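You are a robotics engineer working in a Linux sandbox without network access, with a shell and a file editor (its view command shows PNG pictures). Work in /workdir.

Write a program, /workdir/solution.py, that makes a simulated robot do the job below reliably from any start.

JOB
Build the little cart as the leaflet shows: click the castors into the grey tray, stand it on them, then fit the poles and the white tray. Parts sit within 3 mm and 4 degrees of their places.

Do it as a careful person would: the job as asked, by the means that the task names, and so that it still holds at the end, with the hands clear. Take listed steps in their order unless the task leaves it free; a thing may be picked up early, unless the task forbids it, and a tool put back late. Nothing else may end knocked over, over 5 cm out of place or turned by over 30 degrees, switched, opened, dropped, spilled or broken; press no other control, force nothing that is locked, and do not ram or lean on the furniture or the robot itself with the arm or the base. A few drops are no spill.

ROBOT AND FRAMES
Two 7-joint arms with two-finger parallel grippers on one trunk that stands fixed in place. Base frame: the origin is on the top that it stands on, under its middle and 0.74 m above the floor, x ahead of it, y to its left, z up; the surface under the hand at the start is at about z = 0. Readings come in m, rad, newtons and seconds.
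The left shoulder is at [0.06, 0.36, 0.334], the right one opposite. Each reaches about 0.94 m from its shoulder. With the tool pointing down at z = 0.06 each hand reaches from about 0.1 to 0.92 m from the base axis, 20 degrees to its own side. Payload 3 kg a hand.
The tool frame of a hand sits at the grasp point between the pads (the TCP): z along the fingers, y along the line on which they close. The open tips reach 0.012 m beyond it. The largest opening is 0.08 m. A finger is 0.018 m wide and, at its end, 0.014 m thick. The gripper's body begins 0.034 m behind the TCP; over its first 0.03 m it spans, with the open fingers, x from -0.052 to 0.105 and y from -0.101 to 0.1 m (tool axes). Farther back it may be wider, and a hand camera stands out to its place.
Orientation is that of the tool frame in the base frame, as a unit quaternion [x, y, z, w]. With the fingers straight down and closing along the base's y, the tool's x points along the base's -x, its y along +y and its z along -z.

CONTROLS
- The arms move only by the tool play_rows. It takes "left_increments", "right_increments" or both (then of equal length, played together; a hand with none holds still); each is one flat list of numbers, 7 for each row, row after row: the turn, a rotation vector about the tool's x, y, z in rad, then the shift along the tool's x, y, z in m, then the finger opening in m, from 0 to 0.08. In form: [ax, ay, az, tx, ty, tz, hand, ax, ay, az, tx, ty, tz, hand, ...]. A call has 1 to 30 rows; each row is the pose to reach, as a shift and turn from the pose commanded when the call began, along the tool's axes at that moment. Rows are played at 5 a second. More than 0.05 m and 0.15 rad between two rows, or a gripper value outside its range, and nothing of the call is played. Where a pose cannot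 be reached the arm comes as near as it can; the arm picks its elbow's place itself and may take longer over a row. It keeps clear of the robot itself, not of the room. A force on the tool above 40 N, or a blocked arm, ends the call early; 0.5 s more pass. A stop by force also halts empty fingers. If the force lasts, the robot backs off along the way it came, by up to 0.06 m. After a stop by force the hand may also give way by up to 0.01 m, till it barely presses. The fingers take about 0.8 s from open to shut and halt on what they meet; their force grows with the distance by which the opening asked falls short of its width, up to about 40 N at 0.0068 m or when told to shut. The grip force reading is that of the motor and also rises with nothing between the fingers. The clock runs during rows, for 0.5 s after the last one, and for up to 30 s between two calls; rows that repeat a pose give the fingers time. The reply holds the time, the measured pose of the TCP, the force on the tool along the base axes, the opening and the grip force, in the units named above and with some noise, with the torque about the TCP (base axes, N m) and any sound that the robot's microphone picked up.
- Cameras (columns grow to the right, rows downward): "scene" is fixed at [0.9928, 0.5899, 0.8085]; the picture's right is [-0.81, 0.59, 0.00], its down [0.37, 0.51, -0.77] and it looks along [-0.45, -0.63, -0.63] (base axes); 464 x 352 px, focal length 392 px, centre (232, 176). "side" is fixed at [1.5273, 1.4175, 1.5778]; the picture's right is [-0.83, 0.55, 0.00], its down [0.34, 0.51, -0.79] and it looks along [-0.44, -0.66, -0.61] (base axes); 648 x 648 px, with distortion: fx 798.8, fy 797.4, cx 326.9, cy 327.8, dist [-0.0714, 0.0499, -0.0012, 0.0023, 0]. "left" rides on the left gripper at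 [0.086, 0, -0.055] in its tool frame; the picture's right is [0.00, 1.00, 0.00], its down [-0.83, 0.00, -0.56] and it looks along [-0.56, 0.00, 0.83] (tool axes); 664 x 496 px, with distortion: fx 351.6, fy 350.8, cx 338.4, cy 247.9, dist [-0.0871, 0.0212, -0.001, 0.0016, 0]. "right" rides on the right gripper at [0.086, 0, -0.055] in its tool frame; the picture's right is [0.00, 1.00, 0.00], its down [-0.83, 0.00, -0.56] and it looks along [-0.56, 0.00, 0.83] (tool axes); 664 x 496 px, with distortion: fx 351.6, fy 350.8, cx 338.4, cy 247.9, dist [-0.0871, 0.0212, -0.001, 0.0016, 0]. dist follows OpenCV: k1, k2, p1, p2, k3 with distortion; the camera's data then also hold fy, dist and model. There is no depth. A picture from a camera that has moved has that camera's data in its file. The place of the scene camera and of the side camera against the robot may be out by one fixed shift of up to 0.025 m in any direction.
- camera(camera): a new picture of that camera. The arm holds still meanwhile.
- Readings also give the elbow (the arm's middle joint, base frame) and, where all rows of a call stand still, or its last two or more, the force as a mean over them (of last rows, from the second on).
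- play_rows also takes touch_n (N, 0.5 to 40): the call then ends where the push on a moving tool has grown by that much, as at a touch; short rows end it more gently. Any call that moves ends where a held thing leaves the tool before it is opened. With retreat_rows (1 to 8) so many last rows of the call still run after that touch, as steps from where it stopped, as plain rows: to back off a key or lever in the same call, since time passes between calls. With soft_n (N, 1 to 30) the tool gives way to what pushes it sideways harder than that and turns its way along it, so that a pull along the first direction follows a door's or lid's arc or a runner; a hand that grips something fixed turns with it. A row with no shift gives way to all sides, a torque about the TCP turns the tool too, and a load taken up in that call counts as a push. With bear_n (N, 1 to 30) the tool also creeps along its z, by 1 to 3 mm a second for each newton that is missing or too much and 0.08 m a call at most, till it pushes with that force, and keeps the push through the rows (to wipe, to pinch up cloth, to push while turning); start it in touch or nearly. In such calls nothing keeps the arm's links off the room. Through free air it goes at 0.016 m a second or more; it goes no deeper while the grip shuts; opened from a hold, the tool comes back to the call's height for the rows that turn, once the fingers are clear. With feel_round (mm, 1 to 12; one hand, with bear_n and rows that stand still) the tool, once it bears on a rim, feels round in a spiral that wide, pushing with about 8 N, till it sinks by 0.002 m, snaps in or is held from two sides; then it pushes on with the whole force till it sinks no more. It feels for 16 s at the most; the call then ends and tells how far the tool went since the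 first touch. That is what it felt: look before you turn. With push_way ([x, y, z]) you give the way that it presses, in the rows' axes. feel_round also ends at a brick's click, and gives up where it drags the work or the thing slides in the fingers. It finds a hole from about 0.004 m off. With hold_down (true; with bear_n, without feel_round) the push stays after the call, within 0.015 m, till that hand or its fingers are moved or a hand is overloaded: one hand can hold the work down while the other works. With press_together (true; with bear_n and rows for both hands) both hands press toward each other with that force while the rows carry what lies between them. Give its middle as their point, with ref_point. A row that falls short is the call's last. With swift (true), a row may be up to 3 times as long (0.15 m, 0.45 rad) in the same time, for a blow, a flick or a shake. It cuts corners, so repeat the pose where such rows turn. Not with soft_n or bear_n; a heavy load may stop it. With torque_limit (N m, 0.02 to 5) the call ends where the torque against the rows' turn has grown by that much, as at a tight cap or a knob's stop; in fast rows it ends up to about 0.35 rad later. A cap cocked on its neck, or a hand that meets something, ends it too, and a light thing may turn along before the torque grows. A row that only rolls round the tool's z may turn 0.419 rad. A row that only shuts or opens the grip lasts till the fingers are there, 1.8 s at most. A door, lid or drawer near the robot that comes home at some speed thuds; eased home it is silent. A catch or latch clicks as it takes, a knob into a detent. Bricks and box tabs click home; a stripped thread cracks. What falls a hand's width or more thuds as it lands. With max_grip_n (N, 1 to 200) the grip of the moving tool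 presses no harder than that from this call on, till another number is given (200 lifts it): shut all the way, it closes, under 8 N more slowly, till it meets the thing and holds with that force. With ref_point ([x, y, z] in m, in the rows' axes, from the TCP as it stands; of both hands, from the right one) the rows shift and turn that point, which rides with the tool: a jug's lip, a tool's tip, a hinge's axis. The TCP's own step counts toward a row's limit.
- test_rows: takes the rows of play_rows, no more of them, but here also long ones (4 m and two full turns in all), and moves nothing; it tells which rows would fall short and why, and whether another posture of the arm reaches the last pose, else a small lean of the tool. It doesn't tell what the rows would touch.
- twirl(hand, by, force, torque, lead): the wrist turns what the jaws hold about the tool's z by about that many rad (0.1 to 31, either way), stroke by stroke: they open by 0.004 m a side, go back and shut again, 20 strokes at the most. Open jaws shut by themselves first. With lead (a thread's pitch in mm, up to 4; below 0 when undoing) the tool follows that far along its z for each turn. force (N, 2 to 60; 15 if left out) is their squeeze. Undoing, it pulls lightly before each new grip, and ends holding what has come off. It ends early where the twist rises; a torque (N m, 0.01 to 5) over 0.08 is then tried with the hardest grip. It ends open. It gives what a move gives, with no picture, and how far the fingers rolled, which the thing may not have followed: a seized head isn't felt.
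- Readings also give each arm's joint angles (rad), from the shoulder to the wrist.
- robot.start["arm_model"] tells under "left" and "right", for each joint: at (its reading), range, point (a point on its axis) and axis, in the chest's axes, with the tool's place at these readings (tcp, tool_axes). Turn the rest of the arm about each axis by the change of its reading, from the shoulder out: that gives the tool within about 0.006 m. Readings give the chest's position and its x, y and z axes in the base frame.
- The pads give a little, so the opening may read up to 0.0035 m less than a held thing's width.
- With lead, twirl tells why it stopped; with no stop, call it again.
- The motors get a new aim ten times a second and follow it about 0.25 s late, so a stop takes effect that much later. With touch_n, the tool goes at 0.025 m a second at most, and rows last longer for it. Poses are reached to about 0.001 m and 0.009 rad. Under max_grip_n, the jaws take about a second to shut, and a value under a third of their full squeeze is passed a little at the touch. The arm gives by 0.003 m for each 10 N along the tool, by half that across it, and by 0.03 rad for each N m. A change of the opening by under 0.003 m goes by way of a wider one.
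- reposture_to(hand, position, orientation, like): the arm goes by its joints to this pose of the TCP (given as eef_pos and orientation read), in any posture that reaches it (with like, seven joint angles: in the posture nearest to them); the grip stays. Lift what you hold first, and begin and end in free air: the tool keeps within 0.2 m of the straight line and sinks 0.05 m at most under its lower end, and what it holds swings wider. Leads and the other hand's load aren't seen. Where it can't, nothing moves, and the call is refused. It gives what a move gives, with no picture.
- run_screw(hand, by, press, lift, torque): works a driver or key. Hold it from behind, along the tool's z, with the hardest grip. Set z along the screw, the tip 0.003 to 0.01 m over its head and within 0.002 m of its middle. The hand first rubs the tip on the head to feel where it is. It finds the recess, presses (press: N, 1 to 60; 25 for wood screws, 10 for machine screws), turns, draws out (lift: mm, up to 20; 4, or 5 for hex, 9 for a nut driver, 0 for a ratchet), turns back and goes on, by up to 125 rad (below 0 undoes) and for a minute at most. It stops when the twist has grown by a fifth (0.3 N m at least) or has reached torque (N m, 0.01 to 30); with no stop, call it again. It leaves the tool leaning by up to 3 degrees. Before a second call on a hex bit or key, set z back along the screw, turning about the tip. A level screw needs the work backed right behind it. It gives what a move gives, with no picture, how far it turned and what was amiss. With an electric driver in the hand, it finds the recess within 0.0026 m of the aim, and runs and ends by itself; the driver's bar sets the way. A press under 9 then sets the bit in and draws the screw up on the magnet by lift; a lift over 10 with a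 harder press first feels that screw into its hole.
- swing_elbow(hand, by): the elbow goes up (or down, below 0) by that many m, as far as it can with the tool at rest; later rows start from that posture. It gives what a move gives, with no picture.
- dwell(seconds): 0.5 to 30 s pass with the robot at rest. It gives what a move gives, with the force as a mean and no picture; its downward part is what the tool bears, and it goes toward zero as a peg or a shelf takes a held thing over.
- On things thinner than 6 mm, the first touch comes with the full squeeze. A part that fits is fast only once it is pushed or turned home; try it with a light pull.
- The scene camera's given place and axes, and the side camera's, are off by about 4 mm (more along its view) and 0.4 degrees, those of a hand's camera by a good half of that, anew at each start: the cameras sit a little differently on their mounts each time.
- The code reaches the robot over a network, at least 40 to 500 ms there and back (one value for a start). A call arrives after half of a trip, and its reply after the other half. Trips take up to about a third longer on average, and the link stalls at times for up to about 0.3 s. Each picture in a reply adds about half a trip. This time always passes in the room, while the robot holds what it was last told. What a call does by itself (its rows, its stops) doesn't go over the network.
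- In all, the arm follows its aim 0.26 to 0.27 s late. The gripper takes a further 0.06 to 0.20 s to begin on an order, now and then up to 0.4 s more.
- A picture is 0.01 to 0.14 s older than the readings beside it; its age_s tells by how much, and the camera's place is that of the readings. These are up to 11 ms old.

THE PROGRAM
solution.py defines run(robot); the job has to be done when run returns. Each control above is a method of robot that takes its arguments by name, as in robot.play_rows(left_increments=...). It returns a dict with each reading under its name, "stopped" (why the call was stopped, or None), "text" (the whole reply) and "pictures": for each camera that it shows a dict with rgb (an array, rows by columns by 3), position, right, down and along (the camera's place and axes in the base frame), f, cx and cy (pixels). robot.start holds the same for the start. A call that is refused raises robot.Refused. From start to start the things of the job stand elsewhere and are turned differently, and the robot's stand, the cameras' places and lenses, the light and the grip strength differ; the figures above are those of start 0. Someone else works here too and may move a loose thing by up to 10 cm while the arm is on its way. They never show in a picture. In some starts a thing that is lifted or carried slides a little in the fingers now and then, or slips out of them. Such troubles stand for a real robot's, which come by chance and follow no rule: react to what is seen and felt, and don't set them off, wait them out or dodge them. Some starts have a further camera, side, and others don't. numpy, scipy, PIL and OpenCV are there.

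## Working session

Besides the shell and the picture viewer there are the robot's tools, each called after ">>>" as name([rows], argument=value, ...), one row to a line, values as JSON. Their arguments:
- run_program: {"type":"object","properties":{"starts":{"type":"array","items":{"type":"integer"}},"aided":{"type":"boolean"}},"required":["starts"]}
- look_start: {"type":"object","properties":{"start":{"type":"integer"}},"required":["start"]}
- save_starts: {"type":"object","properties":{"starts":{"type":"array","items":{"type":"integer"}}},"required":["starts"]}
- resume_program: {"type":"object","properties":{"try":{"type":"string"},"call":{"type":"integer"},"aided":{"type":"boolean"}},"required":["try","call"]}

Start 0 reads:
t: 0.0
left_eef_pos: [0.4767, -0.0912, 0.3553]
left_orientation: [0.0, 1.0, 0.0, 0.0]
left_wrist_force: [0.5, -0.4, -0.4]
left_torque: [-0.01, 0.0, 0.01]
left_grip_width: 0.0804
left_finger_force: 0.1
left_joint angles: [-0.054, 0.311, 0.986, 1.763, -0.274, 1.216, 1.007]
left_elbow: [0.204, 0.3002, 0.6218]
right_eef_pos: [0.4365, -0.5183, 0.3641]
right_orientation: [0.0, 1.0, 0.0, 0.0]
right_wrist_force: [-0.7, -0.9, 0.8]
right_torque: [-0.02, 0.02, 0.01]
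right_grip_width: 0.08
right_finger_force: 0.0
right_joint angles: [-0.389, -0.45, -0.009, 2.447, -0.003, 1.147, -0.394]
right_elbow: [0.0011, -0.3364, 0.6526]
chest position: [-0.0001, -0.0001, 0.3339]
chest axes: [[1.0, -0.0002, 0.0], [0.0002, 1.0, 0.0], [0.0, 0.0, 1.0]]
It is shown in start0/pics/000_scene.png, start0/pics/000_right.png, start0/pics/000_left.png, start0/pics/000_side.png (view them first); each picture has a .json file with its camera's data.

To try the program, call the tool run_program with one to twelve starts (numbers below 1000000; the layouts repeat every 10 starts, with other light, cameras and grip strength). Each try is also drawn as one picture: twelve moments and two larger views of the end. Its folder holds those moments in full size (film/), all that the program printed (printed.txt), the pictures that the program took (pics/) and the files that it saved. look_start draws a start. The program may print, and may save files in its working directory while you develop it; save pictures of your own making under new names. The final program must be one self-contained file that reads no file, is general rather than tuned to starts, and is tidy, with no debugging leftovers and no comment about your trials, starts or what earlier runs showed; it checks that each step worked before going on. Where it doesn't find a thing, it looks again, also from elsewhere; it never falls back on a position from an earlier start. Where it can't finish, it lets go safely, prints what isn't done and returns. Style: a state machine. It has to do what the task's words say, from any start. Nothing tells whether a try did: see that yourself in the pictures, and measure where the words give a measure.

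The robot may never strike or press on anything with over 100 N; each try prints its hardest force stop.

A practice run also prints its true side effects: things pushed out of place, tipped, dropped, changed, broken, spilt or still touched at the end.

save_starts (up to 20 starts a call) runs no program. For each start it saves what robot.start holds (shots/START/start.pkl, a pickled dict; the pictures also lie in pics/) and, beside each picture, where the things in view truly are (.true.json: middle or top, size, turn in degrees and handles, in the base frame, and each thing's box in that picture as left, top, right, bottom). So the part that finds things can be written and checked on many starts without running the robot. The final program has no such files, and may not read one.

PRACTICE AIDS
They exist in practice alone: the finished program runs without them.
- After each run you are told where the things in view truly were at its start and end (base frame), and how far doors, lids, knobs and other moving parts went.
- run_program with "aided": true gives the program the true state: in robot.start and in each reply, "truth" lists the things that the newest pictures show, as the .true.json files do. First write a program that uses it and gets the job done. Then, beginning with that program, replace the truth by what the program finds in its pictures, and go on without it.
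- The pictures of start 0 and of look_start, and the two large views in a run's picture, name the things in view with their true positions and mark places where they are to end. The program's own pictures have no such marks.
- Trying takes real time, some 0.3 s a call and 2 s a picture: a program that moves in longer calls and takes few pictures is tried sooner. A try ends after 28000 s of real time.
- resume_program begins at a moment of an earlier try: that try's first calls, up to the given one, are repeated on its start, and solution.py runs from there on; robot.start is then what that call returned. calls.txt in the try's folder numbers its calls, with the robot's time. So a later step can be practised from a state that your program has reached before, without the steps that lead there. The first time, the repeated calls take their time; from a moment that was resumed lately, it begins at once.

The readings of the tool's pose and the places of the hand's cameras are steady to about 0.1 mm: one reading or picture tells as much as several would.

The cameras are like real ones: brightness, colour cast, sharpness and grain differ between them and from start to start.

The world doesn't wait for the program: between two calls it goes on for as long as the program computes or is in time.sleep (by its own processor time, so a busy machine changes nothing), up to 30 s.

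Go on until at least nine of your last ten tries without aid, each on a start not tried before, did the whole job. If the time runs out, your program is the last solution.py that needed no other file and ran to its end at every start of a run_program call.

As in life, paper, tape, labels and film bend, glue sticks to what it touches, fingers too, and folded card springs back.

```bash
cd /workdir && ls -laR . | head -50 && cat start0/pics/*.json && python3 -V && nproc && free -g
```

```text
.:
total 16
drwxr-xr-x  4 agent agent 4096 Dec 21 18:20 .
drwxr-xr-x 22 root  root  4096 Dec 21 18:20 ..
drwxr-xr-x  2 agent agent 4096 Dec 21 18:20 pics
drwxr-xr-x  3 agent agent 4096 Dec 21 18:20 start0

./pics:
total 8
drwxr-xr-x 2 agent agent 4096 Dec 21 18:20 .
drwxr-xr-x 4 agent agent 4096 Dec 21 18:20 ..

./start0:
total 12
drwxr-xr-x 3 agent agent 4096 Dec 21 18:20 .
drwxr-xr-x 4 agent agent 4096 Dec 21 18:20 ..
drwxr-xr-x 2 agent agent 4096 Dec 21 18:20 pics

./start0/pics:
total 1516
drwxr-xr-x 2 agent agent   4096 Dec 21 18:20 .
drwxr-xr-x 3 agent agent   4096 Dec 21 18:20 ..
-rw-r--r-- 1 agent agent    273 Jan  1  1970 000_left.json
-rw-r--r-- 1 agent agent 377065 Jan  1  1970 000_left.png
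-rw-r--r-- 1 agent agent    275 Jan  1  1970 000_right.json
-rw-r--r-- 1 agent agent 369584 Jan  1  1970 000_right.png
-rw-r--r-- 1 agent agent    197 Jan  1  1970 000_scene.json
-rw-r--r-- 1 agent agent 247637 Jan  1  1970 000_scene.png
-rw-r--r-- 1 agent agent    277 Jan  1  1970 000_side.json
-rw-r--r-- 1 agent agent 523872 Jan  1  1970 000_side.png
{"position": [0.3904, -0.0912, 0.4094], "right": [0.001, 1.0, -0.0002], "down": [0.827, -0.0008, 0.5622], "along": [0.5622, -0.0008, -0.827], "f": 351.6, "cx": 338.4, "cy": 247.9, "fy": 350.8, "dist": [-0.0871, 0.0212, -0.001, 0.0016, 0], "model": "radial", "age_s": 0.119}{"position": [0.3501, -0.5183, 0.4198], "right": [0.0014, 1.0, 0.0002], "down": [0.8272, -0.0012, 0.5619], "along": [0.5619, -0.0007, -0.8272], "f": 351.6, "cx": 338.4, "cy": 247.9, "fy": 350.8, "dist": [-0.0871, 0.0212, -0.001, 0.0016, 0], "model": "radial", "age_s": 0.113}{"position": [0.9928, 0.5899, 0.8085], "right": [-0.8094, 0.5873, 0.0], "down": [0.3723, 0.5131, -0.7734], "along": [-0.4542, -0.626, -0.6339], "f": 392.5, "cx": 232.0, "cy": 176.0, "age_s": 0.124}{"position": [1.5273, 1.4175, 1.5778], "right": [-0.8331, 0.5532, 0.0], "down": [0.3391, 0.5106, -0.7902], "along": [-0.4371, -0.6582, -0.6129], "f": 798.8, "cx": 326.9, "cy": 327.8, "fy": 797.4, "dist": [-0.0714, 0.0499, -0.0012, 0.0023, 0], "model": "radial", "age_s": 0.113}Python 3.13.15
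2
               total        used        free      shared  buff/cache   available
Mem:               3           0           3           0           0           3
Swap:              0           0           0
```

View /workdir/start0/pics/000_scene.png

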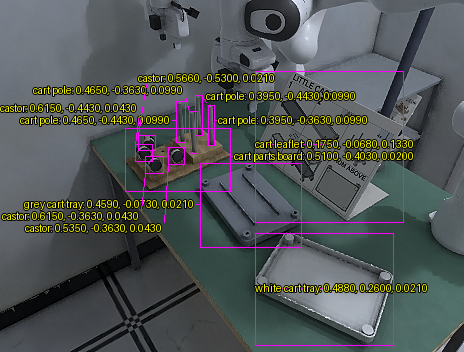

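View /workdir/start0/pics/000_side.png

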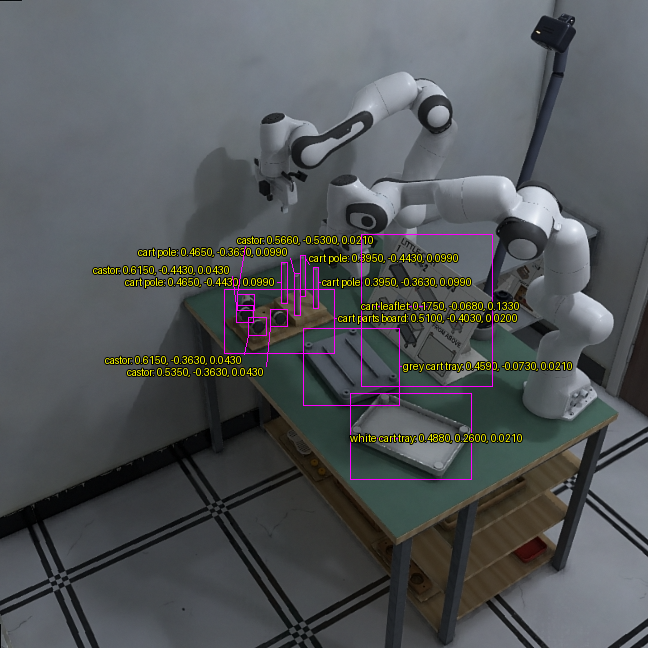

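View /workdir/start0/pics/000_left.png

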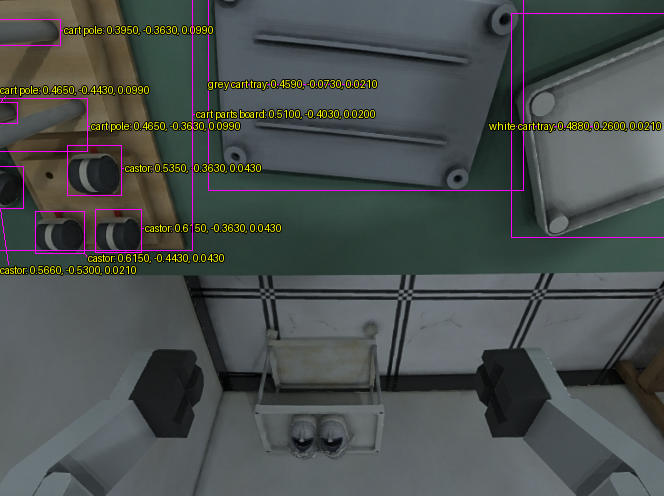

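View /workdir/start0/pics/000_right.png

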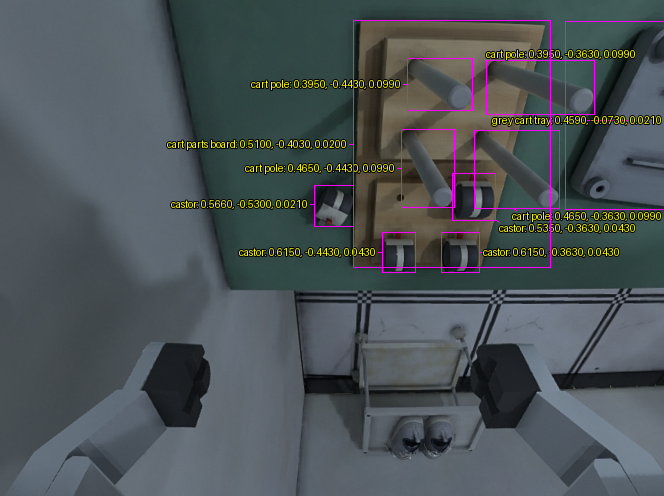

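>>> save_starts(starts=[0,1,2,3,4,5,6,7,8,9,10,11,12,13,14,15,16,17,18,19])

```text
shots/0: start.pkl, pics/000_scene.true.json, pics/000_right.true.json, pics/000_left.true.json, pics/000_side.true.json
shots/1: start.pkl, pics/000_scene.true.json, pics/000_right.true.json, pics/000_left.true.json, pics/000_side.true.json
shots/2: start.pkl, pics/000_scene.true.json, pics/000_right.true.json, pics/000_left.true.json, pics/000_side.true.json
shots/3: start.pkl, pics/000_scene.true.json, pics/000_right.true.json, pics/000_left.true.json, pics/000_side.true.json
shots/4: start.pkl, pics/000_scene.true.json, pics/000_right.true.json, pics/000_left.true.json, pics/000_side.true.json
shots/5: start.pkl, pics/000_scene.true.json, pics/000_right.true.json, pics/000_left.true.json, pics/000_side.true.json
shots/6: start.pkl, pics/000_scene.true.json, pics/000_right.true.json, pics/000_left.true.json, pics/000_side.true.json
shots/7: start.pkl, pics/000_scene.true.json, pics/000_right.true.json, pics/000_left.true.json, pics/000_side.true.json
shots/8: start.pkl, pics/000_scene.true.json, pics/000_right.true.json, pics/000_left.true.json, pics/000_side.true.json
shots/9: start.pkl, pics/000_scene.true.json, pics/000_right.true.json, pics/000_left.true.json, pics/000_side.true.json
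shots/10: start.pkl, pics/000_scene.true.json, pics/000_right.true.json, pics/000_left.true.json, pics/000_side.true.json
shots/11: start.pkl, pics/000_scene.true.json, pics/000_right.true.json, pics/000_left.true.json, pics/000_side.true.json
shots/12: start.pkl, pics/000_scene.true.json, pics/000_right.true.json, pics/000_left.true.json, pics/000_side.true.json
shots/13: start.pkl, pics/000_scene.true.json, pics/000_right.true.json, pics/000_left.true.json, pics/000_side.true.json
shots/14: start.pkl, pics/000_scene.true.json, pics/000_right.true.json, pics/000_left.true.json, pics/000_side.true.json
shots/15: start.pkl, pics/000_scene.true.json, pics/000_right.true.json, pics/000_left.true.json, pics/000_side.true.json
shots/16: start.pkl, pics/000_scene.true.json, pics/000_right.true.json, pics/000_left.true.json, pics/000_side.true.json
shots/17: start.pkl, pics/000_scene.true.json, pics/000_right.true.json, pics/000_left.true.json, pics/000_side.true.json
shots/18: start.pkl, pics/000_scene.true.json, pics/000_right.true.json, pics/000_left.true.json, pics/000_side.true.json
shots/19: start.pkl, pics/000_scene.true.json, pics/000_right.true.json, pics/000_left.true.json, pics/000_side.true.json
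```

```bash
cd /workdir && ls shots/0 shots/0/pics; for f in shots/0/pics/*.true.json; do echo $f; cat $f; echo; done; python3 -c "
import pickle
d=pickle.load(open('shots/0/start.pkl','rb'))
for k,v in d.items():
    if k=='pictures':
        for c,p in v.items(): print(c,{a:(b if a!='rgb' else b.shape) for a,b in p.items()})
    else: print(k,v)
"; pip list 2>/dev/null
```

```text
shots/0:
pics
start.pkl

shots/0/pics:
000_left.json
000_left.png
000_left.true.json
000_right.json
000_right.png
000_right.true.json
000_scene.json
000_scene.png
000_scene.true.json
000_side.json
000_side.png
000_side.true.json
shots/0/pics/000_left.true.json
{"time_s": 0.0, "things": [{"name": "grey cart tray", "centre": [0.459, -0.073, 0.021], "size": [0.28, 0.19, 0.042], "yaw": 84.0, "tilt": 0, "foot_top_z": [0.0, 0.042], "box": [208, -17, 523, 190]}, {"name": "cart pole", "centre": [0.465, -0.443, 0.099], "size": [0.016, 0.016, 0.18], "yaw": 0.0, "tilt": 0, "foot_top_z": [0.009, 0.189], "box": [-6, 102, 17, 123]}, {"name": "cart pole", "centre": [0.465, -0.363, 0.099], "size": [0.016, 0.016, 0.18], "yaw": 0.0, "tilt": 0, "foot_top_z": [0.009, 0.189], "box": [-6, 98, 87, 151]}, {"name": "cart pole", "centre": [0.395, -0.443, 0.099], "size": [0.016, 0.016, 0.18], "yaw": 0.0, "tilt": 0, "foot_top_z": [0.009, 0.189]}, {"name": "cart pole", "centre": [0.395, -0.363, 0.099], "size": [0.016, 0.016, 0.18], "yaw": 0.0, "tilt": 0, "foot_top_z": [0.009, 0.189], "box": [-3, 19, 60, 45]}, {"name": "white cart tray", "centre": [0.488, 0.26, 0.021], "size": [0.28, 0.19, 0.041], "yaw": 114.0, "tilt": 0, "foot_top_z": [0.0, 0.041], "box": [511, 13, 688, 237]}, {"name": "castor", "centre": [0.615, -0.443, 0.043], "size": [0.036, 0.041, 0.059], "yaw": 90.0, "tilt": 0, "foot_top_z": [0.013, 0.072], "box":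 [35, 211, 84, 253]}, {"name": "castor", "centre": [0.615, -0.363, 0.043], "size": [0.036, 0.041, 0.059], "yaw": 90.0, "tilt": 0, "foot_top_z": [0.013, 0.072], "box": [95, 209, 141, 252]}, {"name": "castor", "centre": [0.566, -0.53, 0.021], "size": [0.036, 0.041, 0.059], "yaw": -118.0, "tilt": 93, "foot_top_z": [-0.002, 0.043], "box": [-7, 166, 23, 208]}, {"name": "castor", "centre": [0.535, -0.363, 0.043], "size": [0.036, 0.041, 0.059], "yaw": 90.0, "tilt": 0, "foot_top_z": [0.013, 0.072], "box": [67, 145, 121, 195]}, {"name": "cart parts board", "centre": [0.51, -0.403, 0.02], "size": [0.19, 0.31, 0.039], "yaw": 90.0, "tilt": 0, "foot_top_z": [0.0, 0.039], "box": [-8, -17, 192, 250]}, {"name": "cart leaflet", "centre": [0.175, -0.068, 0.133], "size": [0.42, 0.193, 0.265], "yaw": 90.0, "tilt": 0, "foot_top_z": [0.0, 0.265]}]}
shots/0/pics/000_right.true.json
{"time_s": 0.0, "things": [{"name": "grey cart tray", "centre": [0.459, -0.073, 0.021], "size": [0.28, 0.19, 0.042], "yaw": 84.0, "tilt": 0, "foot_top_z": [0.0, 0.042], "box": [565, 21, 688, 209]}, {"name": "cart pole", "centre": [0.465, -0.443, 0.099], "size": [0.016, 0.016, 0.18], "yaw": 0.0, "tilt": 0, "foot_top_z": [0.009, 0.189], "box": [401, 129, 454, 207]}, {"name": "cart pole", "centre": [0.465, -0.363, 0.099], "size": [0.016, 0.016, 0.18], "yaw": 0.0, "tilt": 0, "foot_top_z": [0.009, 0.189], "box": [474, 130, 559, 208]}, {"name": "cart pole", "centre": [0.395, -0.443, 0.099], "size": [0.016, 0.016, 0.18], "yaw": 0.0, "tilt": 0, "foot_top_z": [0.009, 0.189], "box": [407, 58, 472, 110]}, {"name": "cart pole", "centre": [0.395, -0.363, 0.099], "size": [0.016, 0.016, 0.18], "yaw": 0.0, "tilt": 0, "foot_top_z": [0.009, 0.189], "box": [486, 60, 594, 114]}, {"name": "white cart tray", "centre": [0.488, 0.26, 0.021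], "size": [0.28, 0.19, 0.041], "yaw": 114.0, "tilt": 0, "foot_top_z": [0.0, 0.041]}, {"name": "castor", "centre": [0.615, -0.443, 0.043], "size": [0.036, 0.041, 0.059], "yaw": 90.0, "tilt": 0, "foot_top_z": [0.013, 0.072], "box": [382, 232, 415, 272]}, {"name": "castor", "centre": [0.615, -0.363, 0.043], "size": [0.036, 0.041, 0.059], "yaw": 90.0, "tilt": 0, "foot_top_z": [0.013, 0.072], "box": [441, 232, 479, 272]}, {"name": "castor", "centre": [0.566, -0.53, 0.021], "size": [0.036, 0.041, 0.059], "yaw": -118.0, "tilt": 93, "foot_top_z": [-0.002, 0.043], "box": [314, 185, 353, 226]}, {"name": "castor", "centre": [0.535, -0.363, 0.043], "size": [0.036, 0.041, 0.059], "yaw": 90.0, "tilt": 0, "foot_top_z": [0.013, 0.072], "box": [452, 173, 495, 220]}, {"name": "cart parts board", "centre": [0.51, -0.403, 0.02], "size": [0.19, 0.31, 0.039], "yaw": 90.0, "tilt": 0, "foot_top_z": [0.0, 0.039], "box": [353, 20, 550, 267]}, {"name": "cart leaflet", "centre": [0.175, -0.068, 0.133], "size": [0.42, 0.193, 0.265], "yaw": 90.0, "tilt": 0, "foot_top_z": [0.0, 0.265]}]}
shots/0/pics/000_scene.true.json
{"time_s": 0.0, "things": [{"name": "grey cart tray", "centre": [0.459, -0.073, 0.021], "size": [0.28, 0.19, 0.042], "yaw": 84.0, "tilt": 0, "foot_top_z": [0.0, 0.042], "box": [200, 163, 301, 247]}, {"name": "cart pole", "centre": [0.465, -0.443, 0.099], "size": [0.016, 0.016, 0.18], "yaw": 0.0, "tilt": 0, "foot_top_z": [0.009, 0.189], "box": [176, 101, 185, 142]}, {"name": "cart pole", "centre": [0.465, -0.363, 0.099], "size": [0.016, 0.016, 0.18], "yaw": 0.0, "tilt": 0, "foot_top_z": [0.009, 0.189], "box": [189, 111, 197, 153]}, {"name": "cart pole", "centre": [0.395, -0.443, 0.099], "size": [0.016, 0.016, 0.18], "yaw": 0.0, "tilt": 0, "foot_top_z": [0.009, 0.189], "box": [195, 95,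 202, 135]}, {"name": "cart pole", "centre": [0.395, -0.363, 0.099], "size": [0.016, 0.016, 0.18], "yaw": 0.0, "tilt": 0, "foot_top_z": [0.009, 0.189], "box": [208, 105, 214, 145]}, {"name": "white cart tray", "centre": [0.488, 0.26, 0.021], "size": [0.28, 0.19, 0.041], "yaw": 114.0, "tilt": 0, "foot_top_z": [0.0, 0.041], "box": [255, 233, 393, 345]}, {"name": "castor", "centre": [0.615, -0.443, 0.043], "size": [0.036, 0.041, 0.059], "yaw": 90.0, "tilt": 0, "foot_top_z": [0.013, 0.072], "box": [135, 144, 152, 161]}, {"name": "castor", "centre": [0.615, -0.363, 0.043], "size": [0.036, 0.041, 0.059], "yaw": 90.0, "tilt": 0, "foot_top_z": [0.013, 0.072], "box": [145, 156, 163, 173]}, {"name": "castor", "centre": [0.566, -0.53, 0.021], "size": [0.036, 0.041, 0.059], "yaw": -118.0, "tilt": 93, "foot_top_z": [-0.002, 0.043], "box": [138, 135, 155, 150]}, {"name": "castor", "centre": [0.535, -0.363, 0.043], "size": [0.036, 0.041, 0.059], "yaw": 90.0, "tilt": 0, "foot_top_z": [0.013, 0.072], "box": [168, 147, 184, 164]}, {"name": "cart parts board", "centre": [0.51, -0.403, 0.02], "size": [0.19, 0.31, 0.039], "yaw": 90.0, "tilt": 0, "foot_top_z": [0.0, 0.039], "box": [125, 128, 230, 191]}, {"name": "cart leaflet", "centre": [0.175, -0.068, 0.133], "size": [0.42, 0.193, 0.265], "yaw": 90.0, "tilt": 0, "foot_top_z": [0.0, 0.265], "box": [255, 71, 403, 222]}]}
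shots/0/pics/000_side.true.json
{"time_s": 0.0, "things": [{"name": "grey cart tray", "centre": [0.459, -0.073, 0.021], "size": [0.28, 0.19, 0.042], "yaw": 84.0, "tilt": 0, "foot_top_z": [0.0, 0.042], "box": [303, 328, 399, 405]}, {"name": "cart pole", "centre": [0.465, -0.443, 0.099], "size": [0.016, 0.016, 0.18], "yaw": 0.0, "tilt": 0, "foot_top_z": [0.009, 0.189], "box": [281, 262, 287, 303]}, {"name": "cart pole", "centre": [0.465, -0.363, 0.099], "size": [0.016, 0.016, 0.18], "yaw": 0.0, "tilt": 0, "foot_top_z": [0.009, 0.189], "box": [294, 273, 300, 315]}, {"name": "cart pole", "centre": [0.395, -0.443, 0.099], "size": [0.016, 0.016, 0.18], "yaw": 0.0, "tilt": 0, "foot_top_z": [0.009, 0.189], "box": [300, 255, 305, 296]}, {"name": "cart pole", "centre": [0.395, -0.363, 0.099], "size": [0.016, 0.016, 0.18], "yaw": 0.0, "tilt": 0, "foot_top_z": [0.009, 0.189], "box": [313, 267, 318, 308]}, {"name": "white cart tray", "centre": [0.488, 0.26, 0.021], "size": [0.28, 0.19, 0.041], "yaw": 114.0, "tilt": 0, "foot_top_z": [0.0, 0.041], "box": [350, 393, 471, 479]}, {"name": "castor", "centre": [0.615, -0.443, 0.043], "size": [0.036, 0.041, 0.059], "yaw": 90.0, "tilt": 0, "foot_top_z": [0.013, 0.072], "box": [236, 305, 253, 322]}, {"name": "castor", "centre": [0.615, -0.363, 0.043], "size": [0.036, 0.041, 0.059], "yaw": 90.0, "tilt": 0, "foot_top_z": [0.013, 0.072], "box": [248, 317, 266, 335]}, {"name": "castor", "centre": [0.566, -0.53, 0.021], "size": [0.036, 0.041, 0.059], "yaw": -118.0, "tilt": 93, "foot_top_z": [-0.002, 0.043], "box": [237, 294, 254, 310]}, {"name": "castor", "centre": [0.535, -0.363, 0.043], "size": [0.036, 0.041, 0.059], "yaw": 90.0, "tilt": 0, "foot_top_z": [0.013, 0.072], "box": [270, 309, 287, 326]}, {"name": "cart parts board", "centre": [0.51, -0.403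, 0.02], "size": [0.19, 0.31, 0.039], "yaw": 90.0, "tilt": 0, "foot_top_z": [0.0, 0.039], "box": [224, 289, 334, 353]}, {"name": "cart leaflet", "centre": [0.175, -0.068, 0.133], "size": [0.42, 0.193, 0.265], "yaw": 90.0, "tilt": 0, "foot_top_z": [0.0, 0.265], "box": [361, 234, 492, 386]}]}
stopped None
text t: 0.0
left_eef_pos: [0.4767, -0.0912, 0.3553]
left_orientation: [0.0, 1.0, 0.0, 0.0]
left_wrist_force: [0.5, -0.4, -0.4]
left_torque: [-0.01, 0.0, 0.01]
left_grip_width: 0.0804
left_finger_force: 0.1
left_joint angles: [-0.054, 0.311, 0.986, 1.763, -0.274, 1.216, 1.007]
left_elbow: [0.204, 0.3002, 0.6218]
right_eef_pos: [0.4365, -0.5183, 0.3641]
right_orientation: [0.0, 1.0, 0.0, 0.0]
right_wrist_force: [-0.7, -0.9, 0.8]
right_torque: [-0.02, 0.02, 0.01]
right_grip_width: 0.08
right_finger_force: 0.0
right_joint angles: [-0.389, -0.45, -0.009, 2.447, -0.003, 1.147, -0.394]
right_elbow: [0.0011, -0.3364, 0.6526]
chest position: [-0.0001, -0.0001, 0.3339]
chest axes: [[1.0, -0.0002, 0.0], [0.0002, 1.0, 0.0], [0.0, 0.0, 1.0]]
t 0.0
left_eef_pos [0.4767, -0.0912, 0.3553]
left_orientation [0.0, 1.0, 0.0, 0.0]
left_wrist_force [0.5, -0.4, -0.4]
left_torque [-0.01, 0.0, 0.01]
left_grip_width 0.0804
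left_finger_force 0.1
left_joint angles [-0.054, 0.311, 0.986, 1.763, -0.274, 1.216, 1.007]
left_elbow [0.204, 0.3002, 0.6218]
right_eef_pos [0.4365, -0.5183, 0.3641]
right_orientation [0.0, 1.0, 0.0, 0.0]
right_wrist_force [-0.7, -0.9, 0.8]
right_torque [-0.02, 0.02, 0.01]
right_grip_width 0.08
right_finger_force 0.0
right_joint angles [-0.389, -0.45, -0.009, 2.447, -0.003, 1.147, -0.394]
right_elbow [0.0011, -0.3364, 0.6526]
chest position [-0.0001, -0.0001, 0.3339]
chest axes [[1.0, -0.0002, 0.0], [0.0002, 1.0, 0.0], [0.0, 0.0, 1.0]]
scene {'position': array([0.9928, 0.5899, 0.8085]), 'right': array([-0.8094,  0.5873,  0.    ]), 'down': array([ 0.3723,  0.5131, -0.7734]), 'along': array([-0.4542, -0.626 , -0.6339]), 'f': 392.5, 'cx': 232.0, 'cy': 176.0, 'age_s': 0.124, 'rgb': (352, 464, 3)}
right {'position': array([ 0.3501, -0.5183,  0.4198]), 'right': array([1.4e-03, 1.0e+00, 2.0e-04]), 'down': array([ 0.8272, -0.0012,  0.5619]), 'along': array([ 5.619e-01, -7.000e-04, -8.272e-01]), 'f': 351.6, 'cx': 338.4, 'cy': 247.9, 'fy': 350.8, 'dist': array([-0.0871,  0.0212, -0.001 ,  0.0016,  0.    ]), 'model': 'radial', 'age_s': 0.113, 'rgb': (496, 664, 3)}
left {'position': array([ 0.3904, -0.0912,  0.4094]), 'right': array([ 1.e-03,  1.e+00, -2.e-04]), 'down': array([ 8.270e-01, -8.000e-04,  5.622e-01]), 'along': array([ 5.622e-01, -8.000e-04, -8.270e-01]), 'f': 351.6, 'cx': 338.4, 'cy': 247.9, 'fy': 350.8, 'dist': array([-0.0871,  0.0212, -0.001 ,  0.0016,  0.    ]), 'model': 'radial', 'age_s': 0.119, 'rgb': (496, 664, 3)}
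side {'position': array([1.5273, 1.4175, 1.5778]), 'right': array([-0.8331,  0.5532,  0.    ]), 'down': array([ 0.3391,  0.5106, -0.7902]), 'along': array([-0.4371, -0.6582, -0.6129]), 'f': 798.8, 'cx': 326.9, 'cy': 327.8, 'fy': 797.4, 'dist': array([-0.0714,  0.0499, -0.0012,  0.0023,  0.    ]), 'model': 'radial', 'age_s': 0.113, 'rgb': (648, 648, 3)}
arm_model {'left': {'at': [-0.05428, 0.30997, 0.98629, 1.76243, -0.27489, 1.21632, 1.00688], 'range': [[-2.86234, 2.86234], [-1.72788, 1.72788], [-2.86234, 2.86234], [0.10472, 3.03687], [-2.86234, 2.86234], [-0.57596, 3.12414], [-3.64774, 2.07694]], 'point': [[0.06, 0.36, 0.0], [0.06, 0.36, 0.0], [0.1562, 0.3652, 0.301], [0.2033, 0.2989, 0.2871], [0.4295, -0.0168, 0.2284], [0.4295, -0.0168, 0.2284], [0.4766, -0.0911, 0.1215]], 'axis': [[0.0, 0.0, -1.0], [-0.0543, 0.9985, 0.0], [-0.3046, -0.0166, -0.9523], [0.763, 0.5942, -0.2544], [-0.5016, 0.7926, 0.3467], [0.845, 0.5347, 0.0002], [-0.0004, 0.0002, 1.0]], 'slides': [False, False, False, False, False, False, False], 'tcp': [0.4767, -0.0912, 0.0215], 'tool_axes': [[-1.0, -0.0002, -0.0004], [-0.0002, 1.0, -0.0002], [0.0004, -0.0002, -1.0]]}, 'right': {'at': [-0.38851, -0.45117, -0.00838, 2.4466, -0.00401, 1.14616, -0.3941], 'range': [[-2.86234, 2.86234], [-1.72788, 1.72788], [-2.86234, 2.86234], [0.10472, 3.03687], [-2.86234, 2.86234], [-0.57596, 3.12414], [-3.64774, 2.07694]], 'point': [[0.06, -0.36, 0.0], [0.06, -0.36, 0.0], [-0.0675, -0.3078, 0.2844], [0.001, -0.3366, 0.3204], [0.3552, -0.4844, 0.2374], [0.3552, -0.4844, 0.2374], [0.4365, -0.5182, 0.1304]], 'axis': [[0.0, 0.0, 1.0], [0.3788, 0.9255, 0.0], [-0.4035, 0.1652, 0.9], [0.3857, 0.9226, 0.0036], [0.8413, -0.3501, -0.412], [0.3842, 0.9233, -0.0001], [0.0, 0.0, -1.0]], 'slides': [False, False, False, False, False,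 False, False], 'tcp': [0.4365, -0.5182, 0.0304], 'tool_axes': [[-1.0, 0.0002, 0.0], [0.0002, 1.0, 0.0], [0.0, 0.0, -1.0]]}}
```

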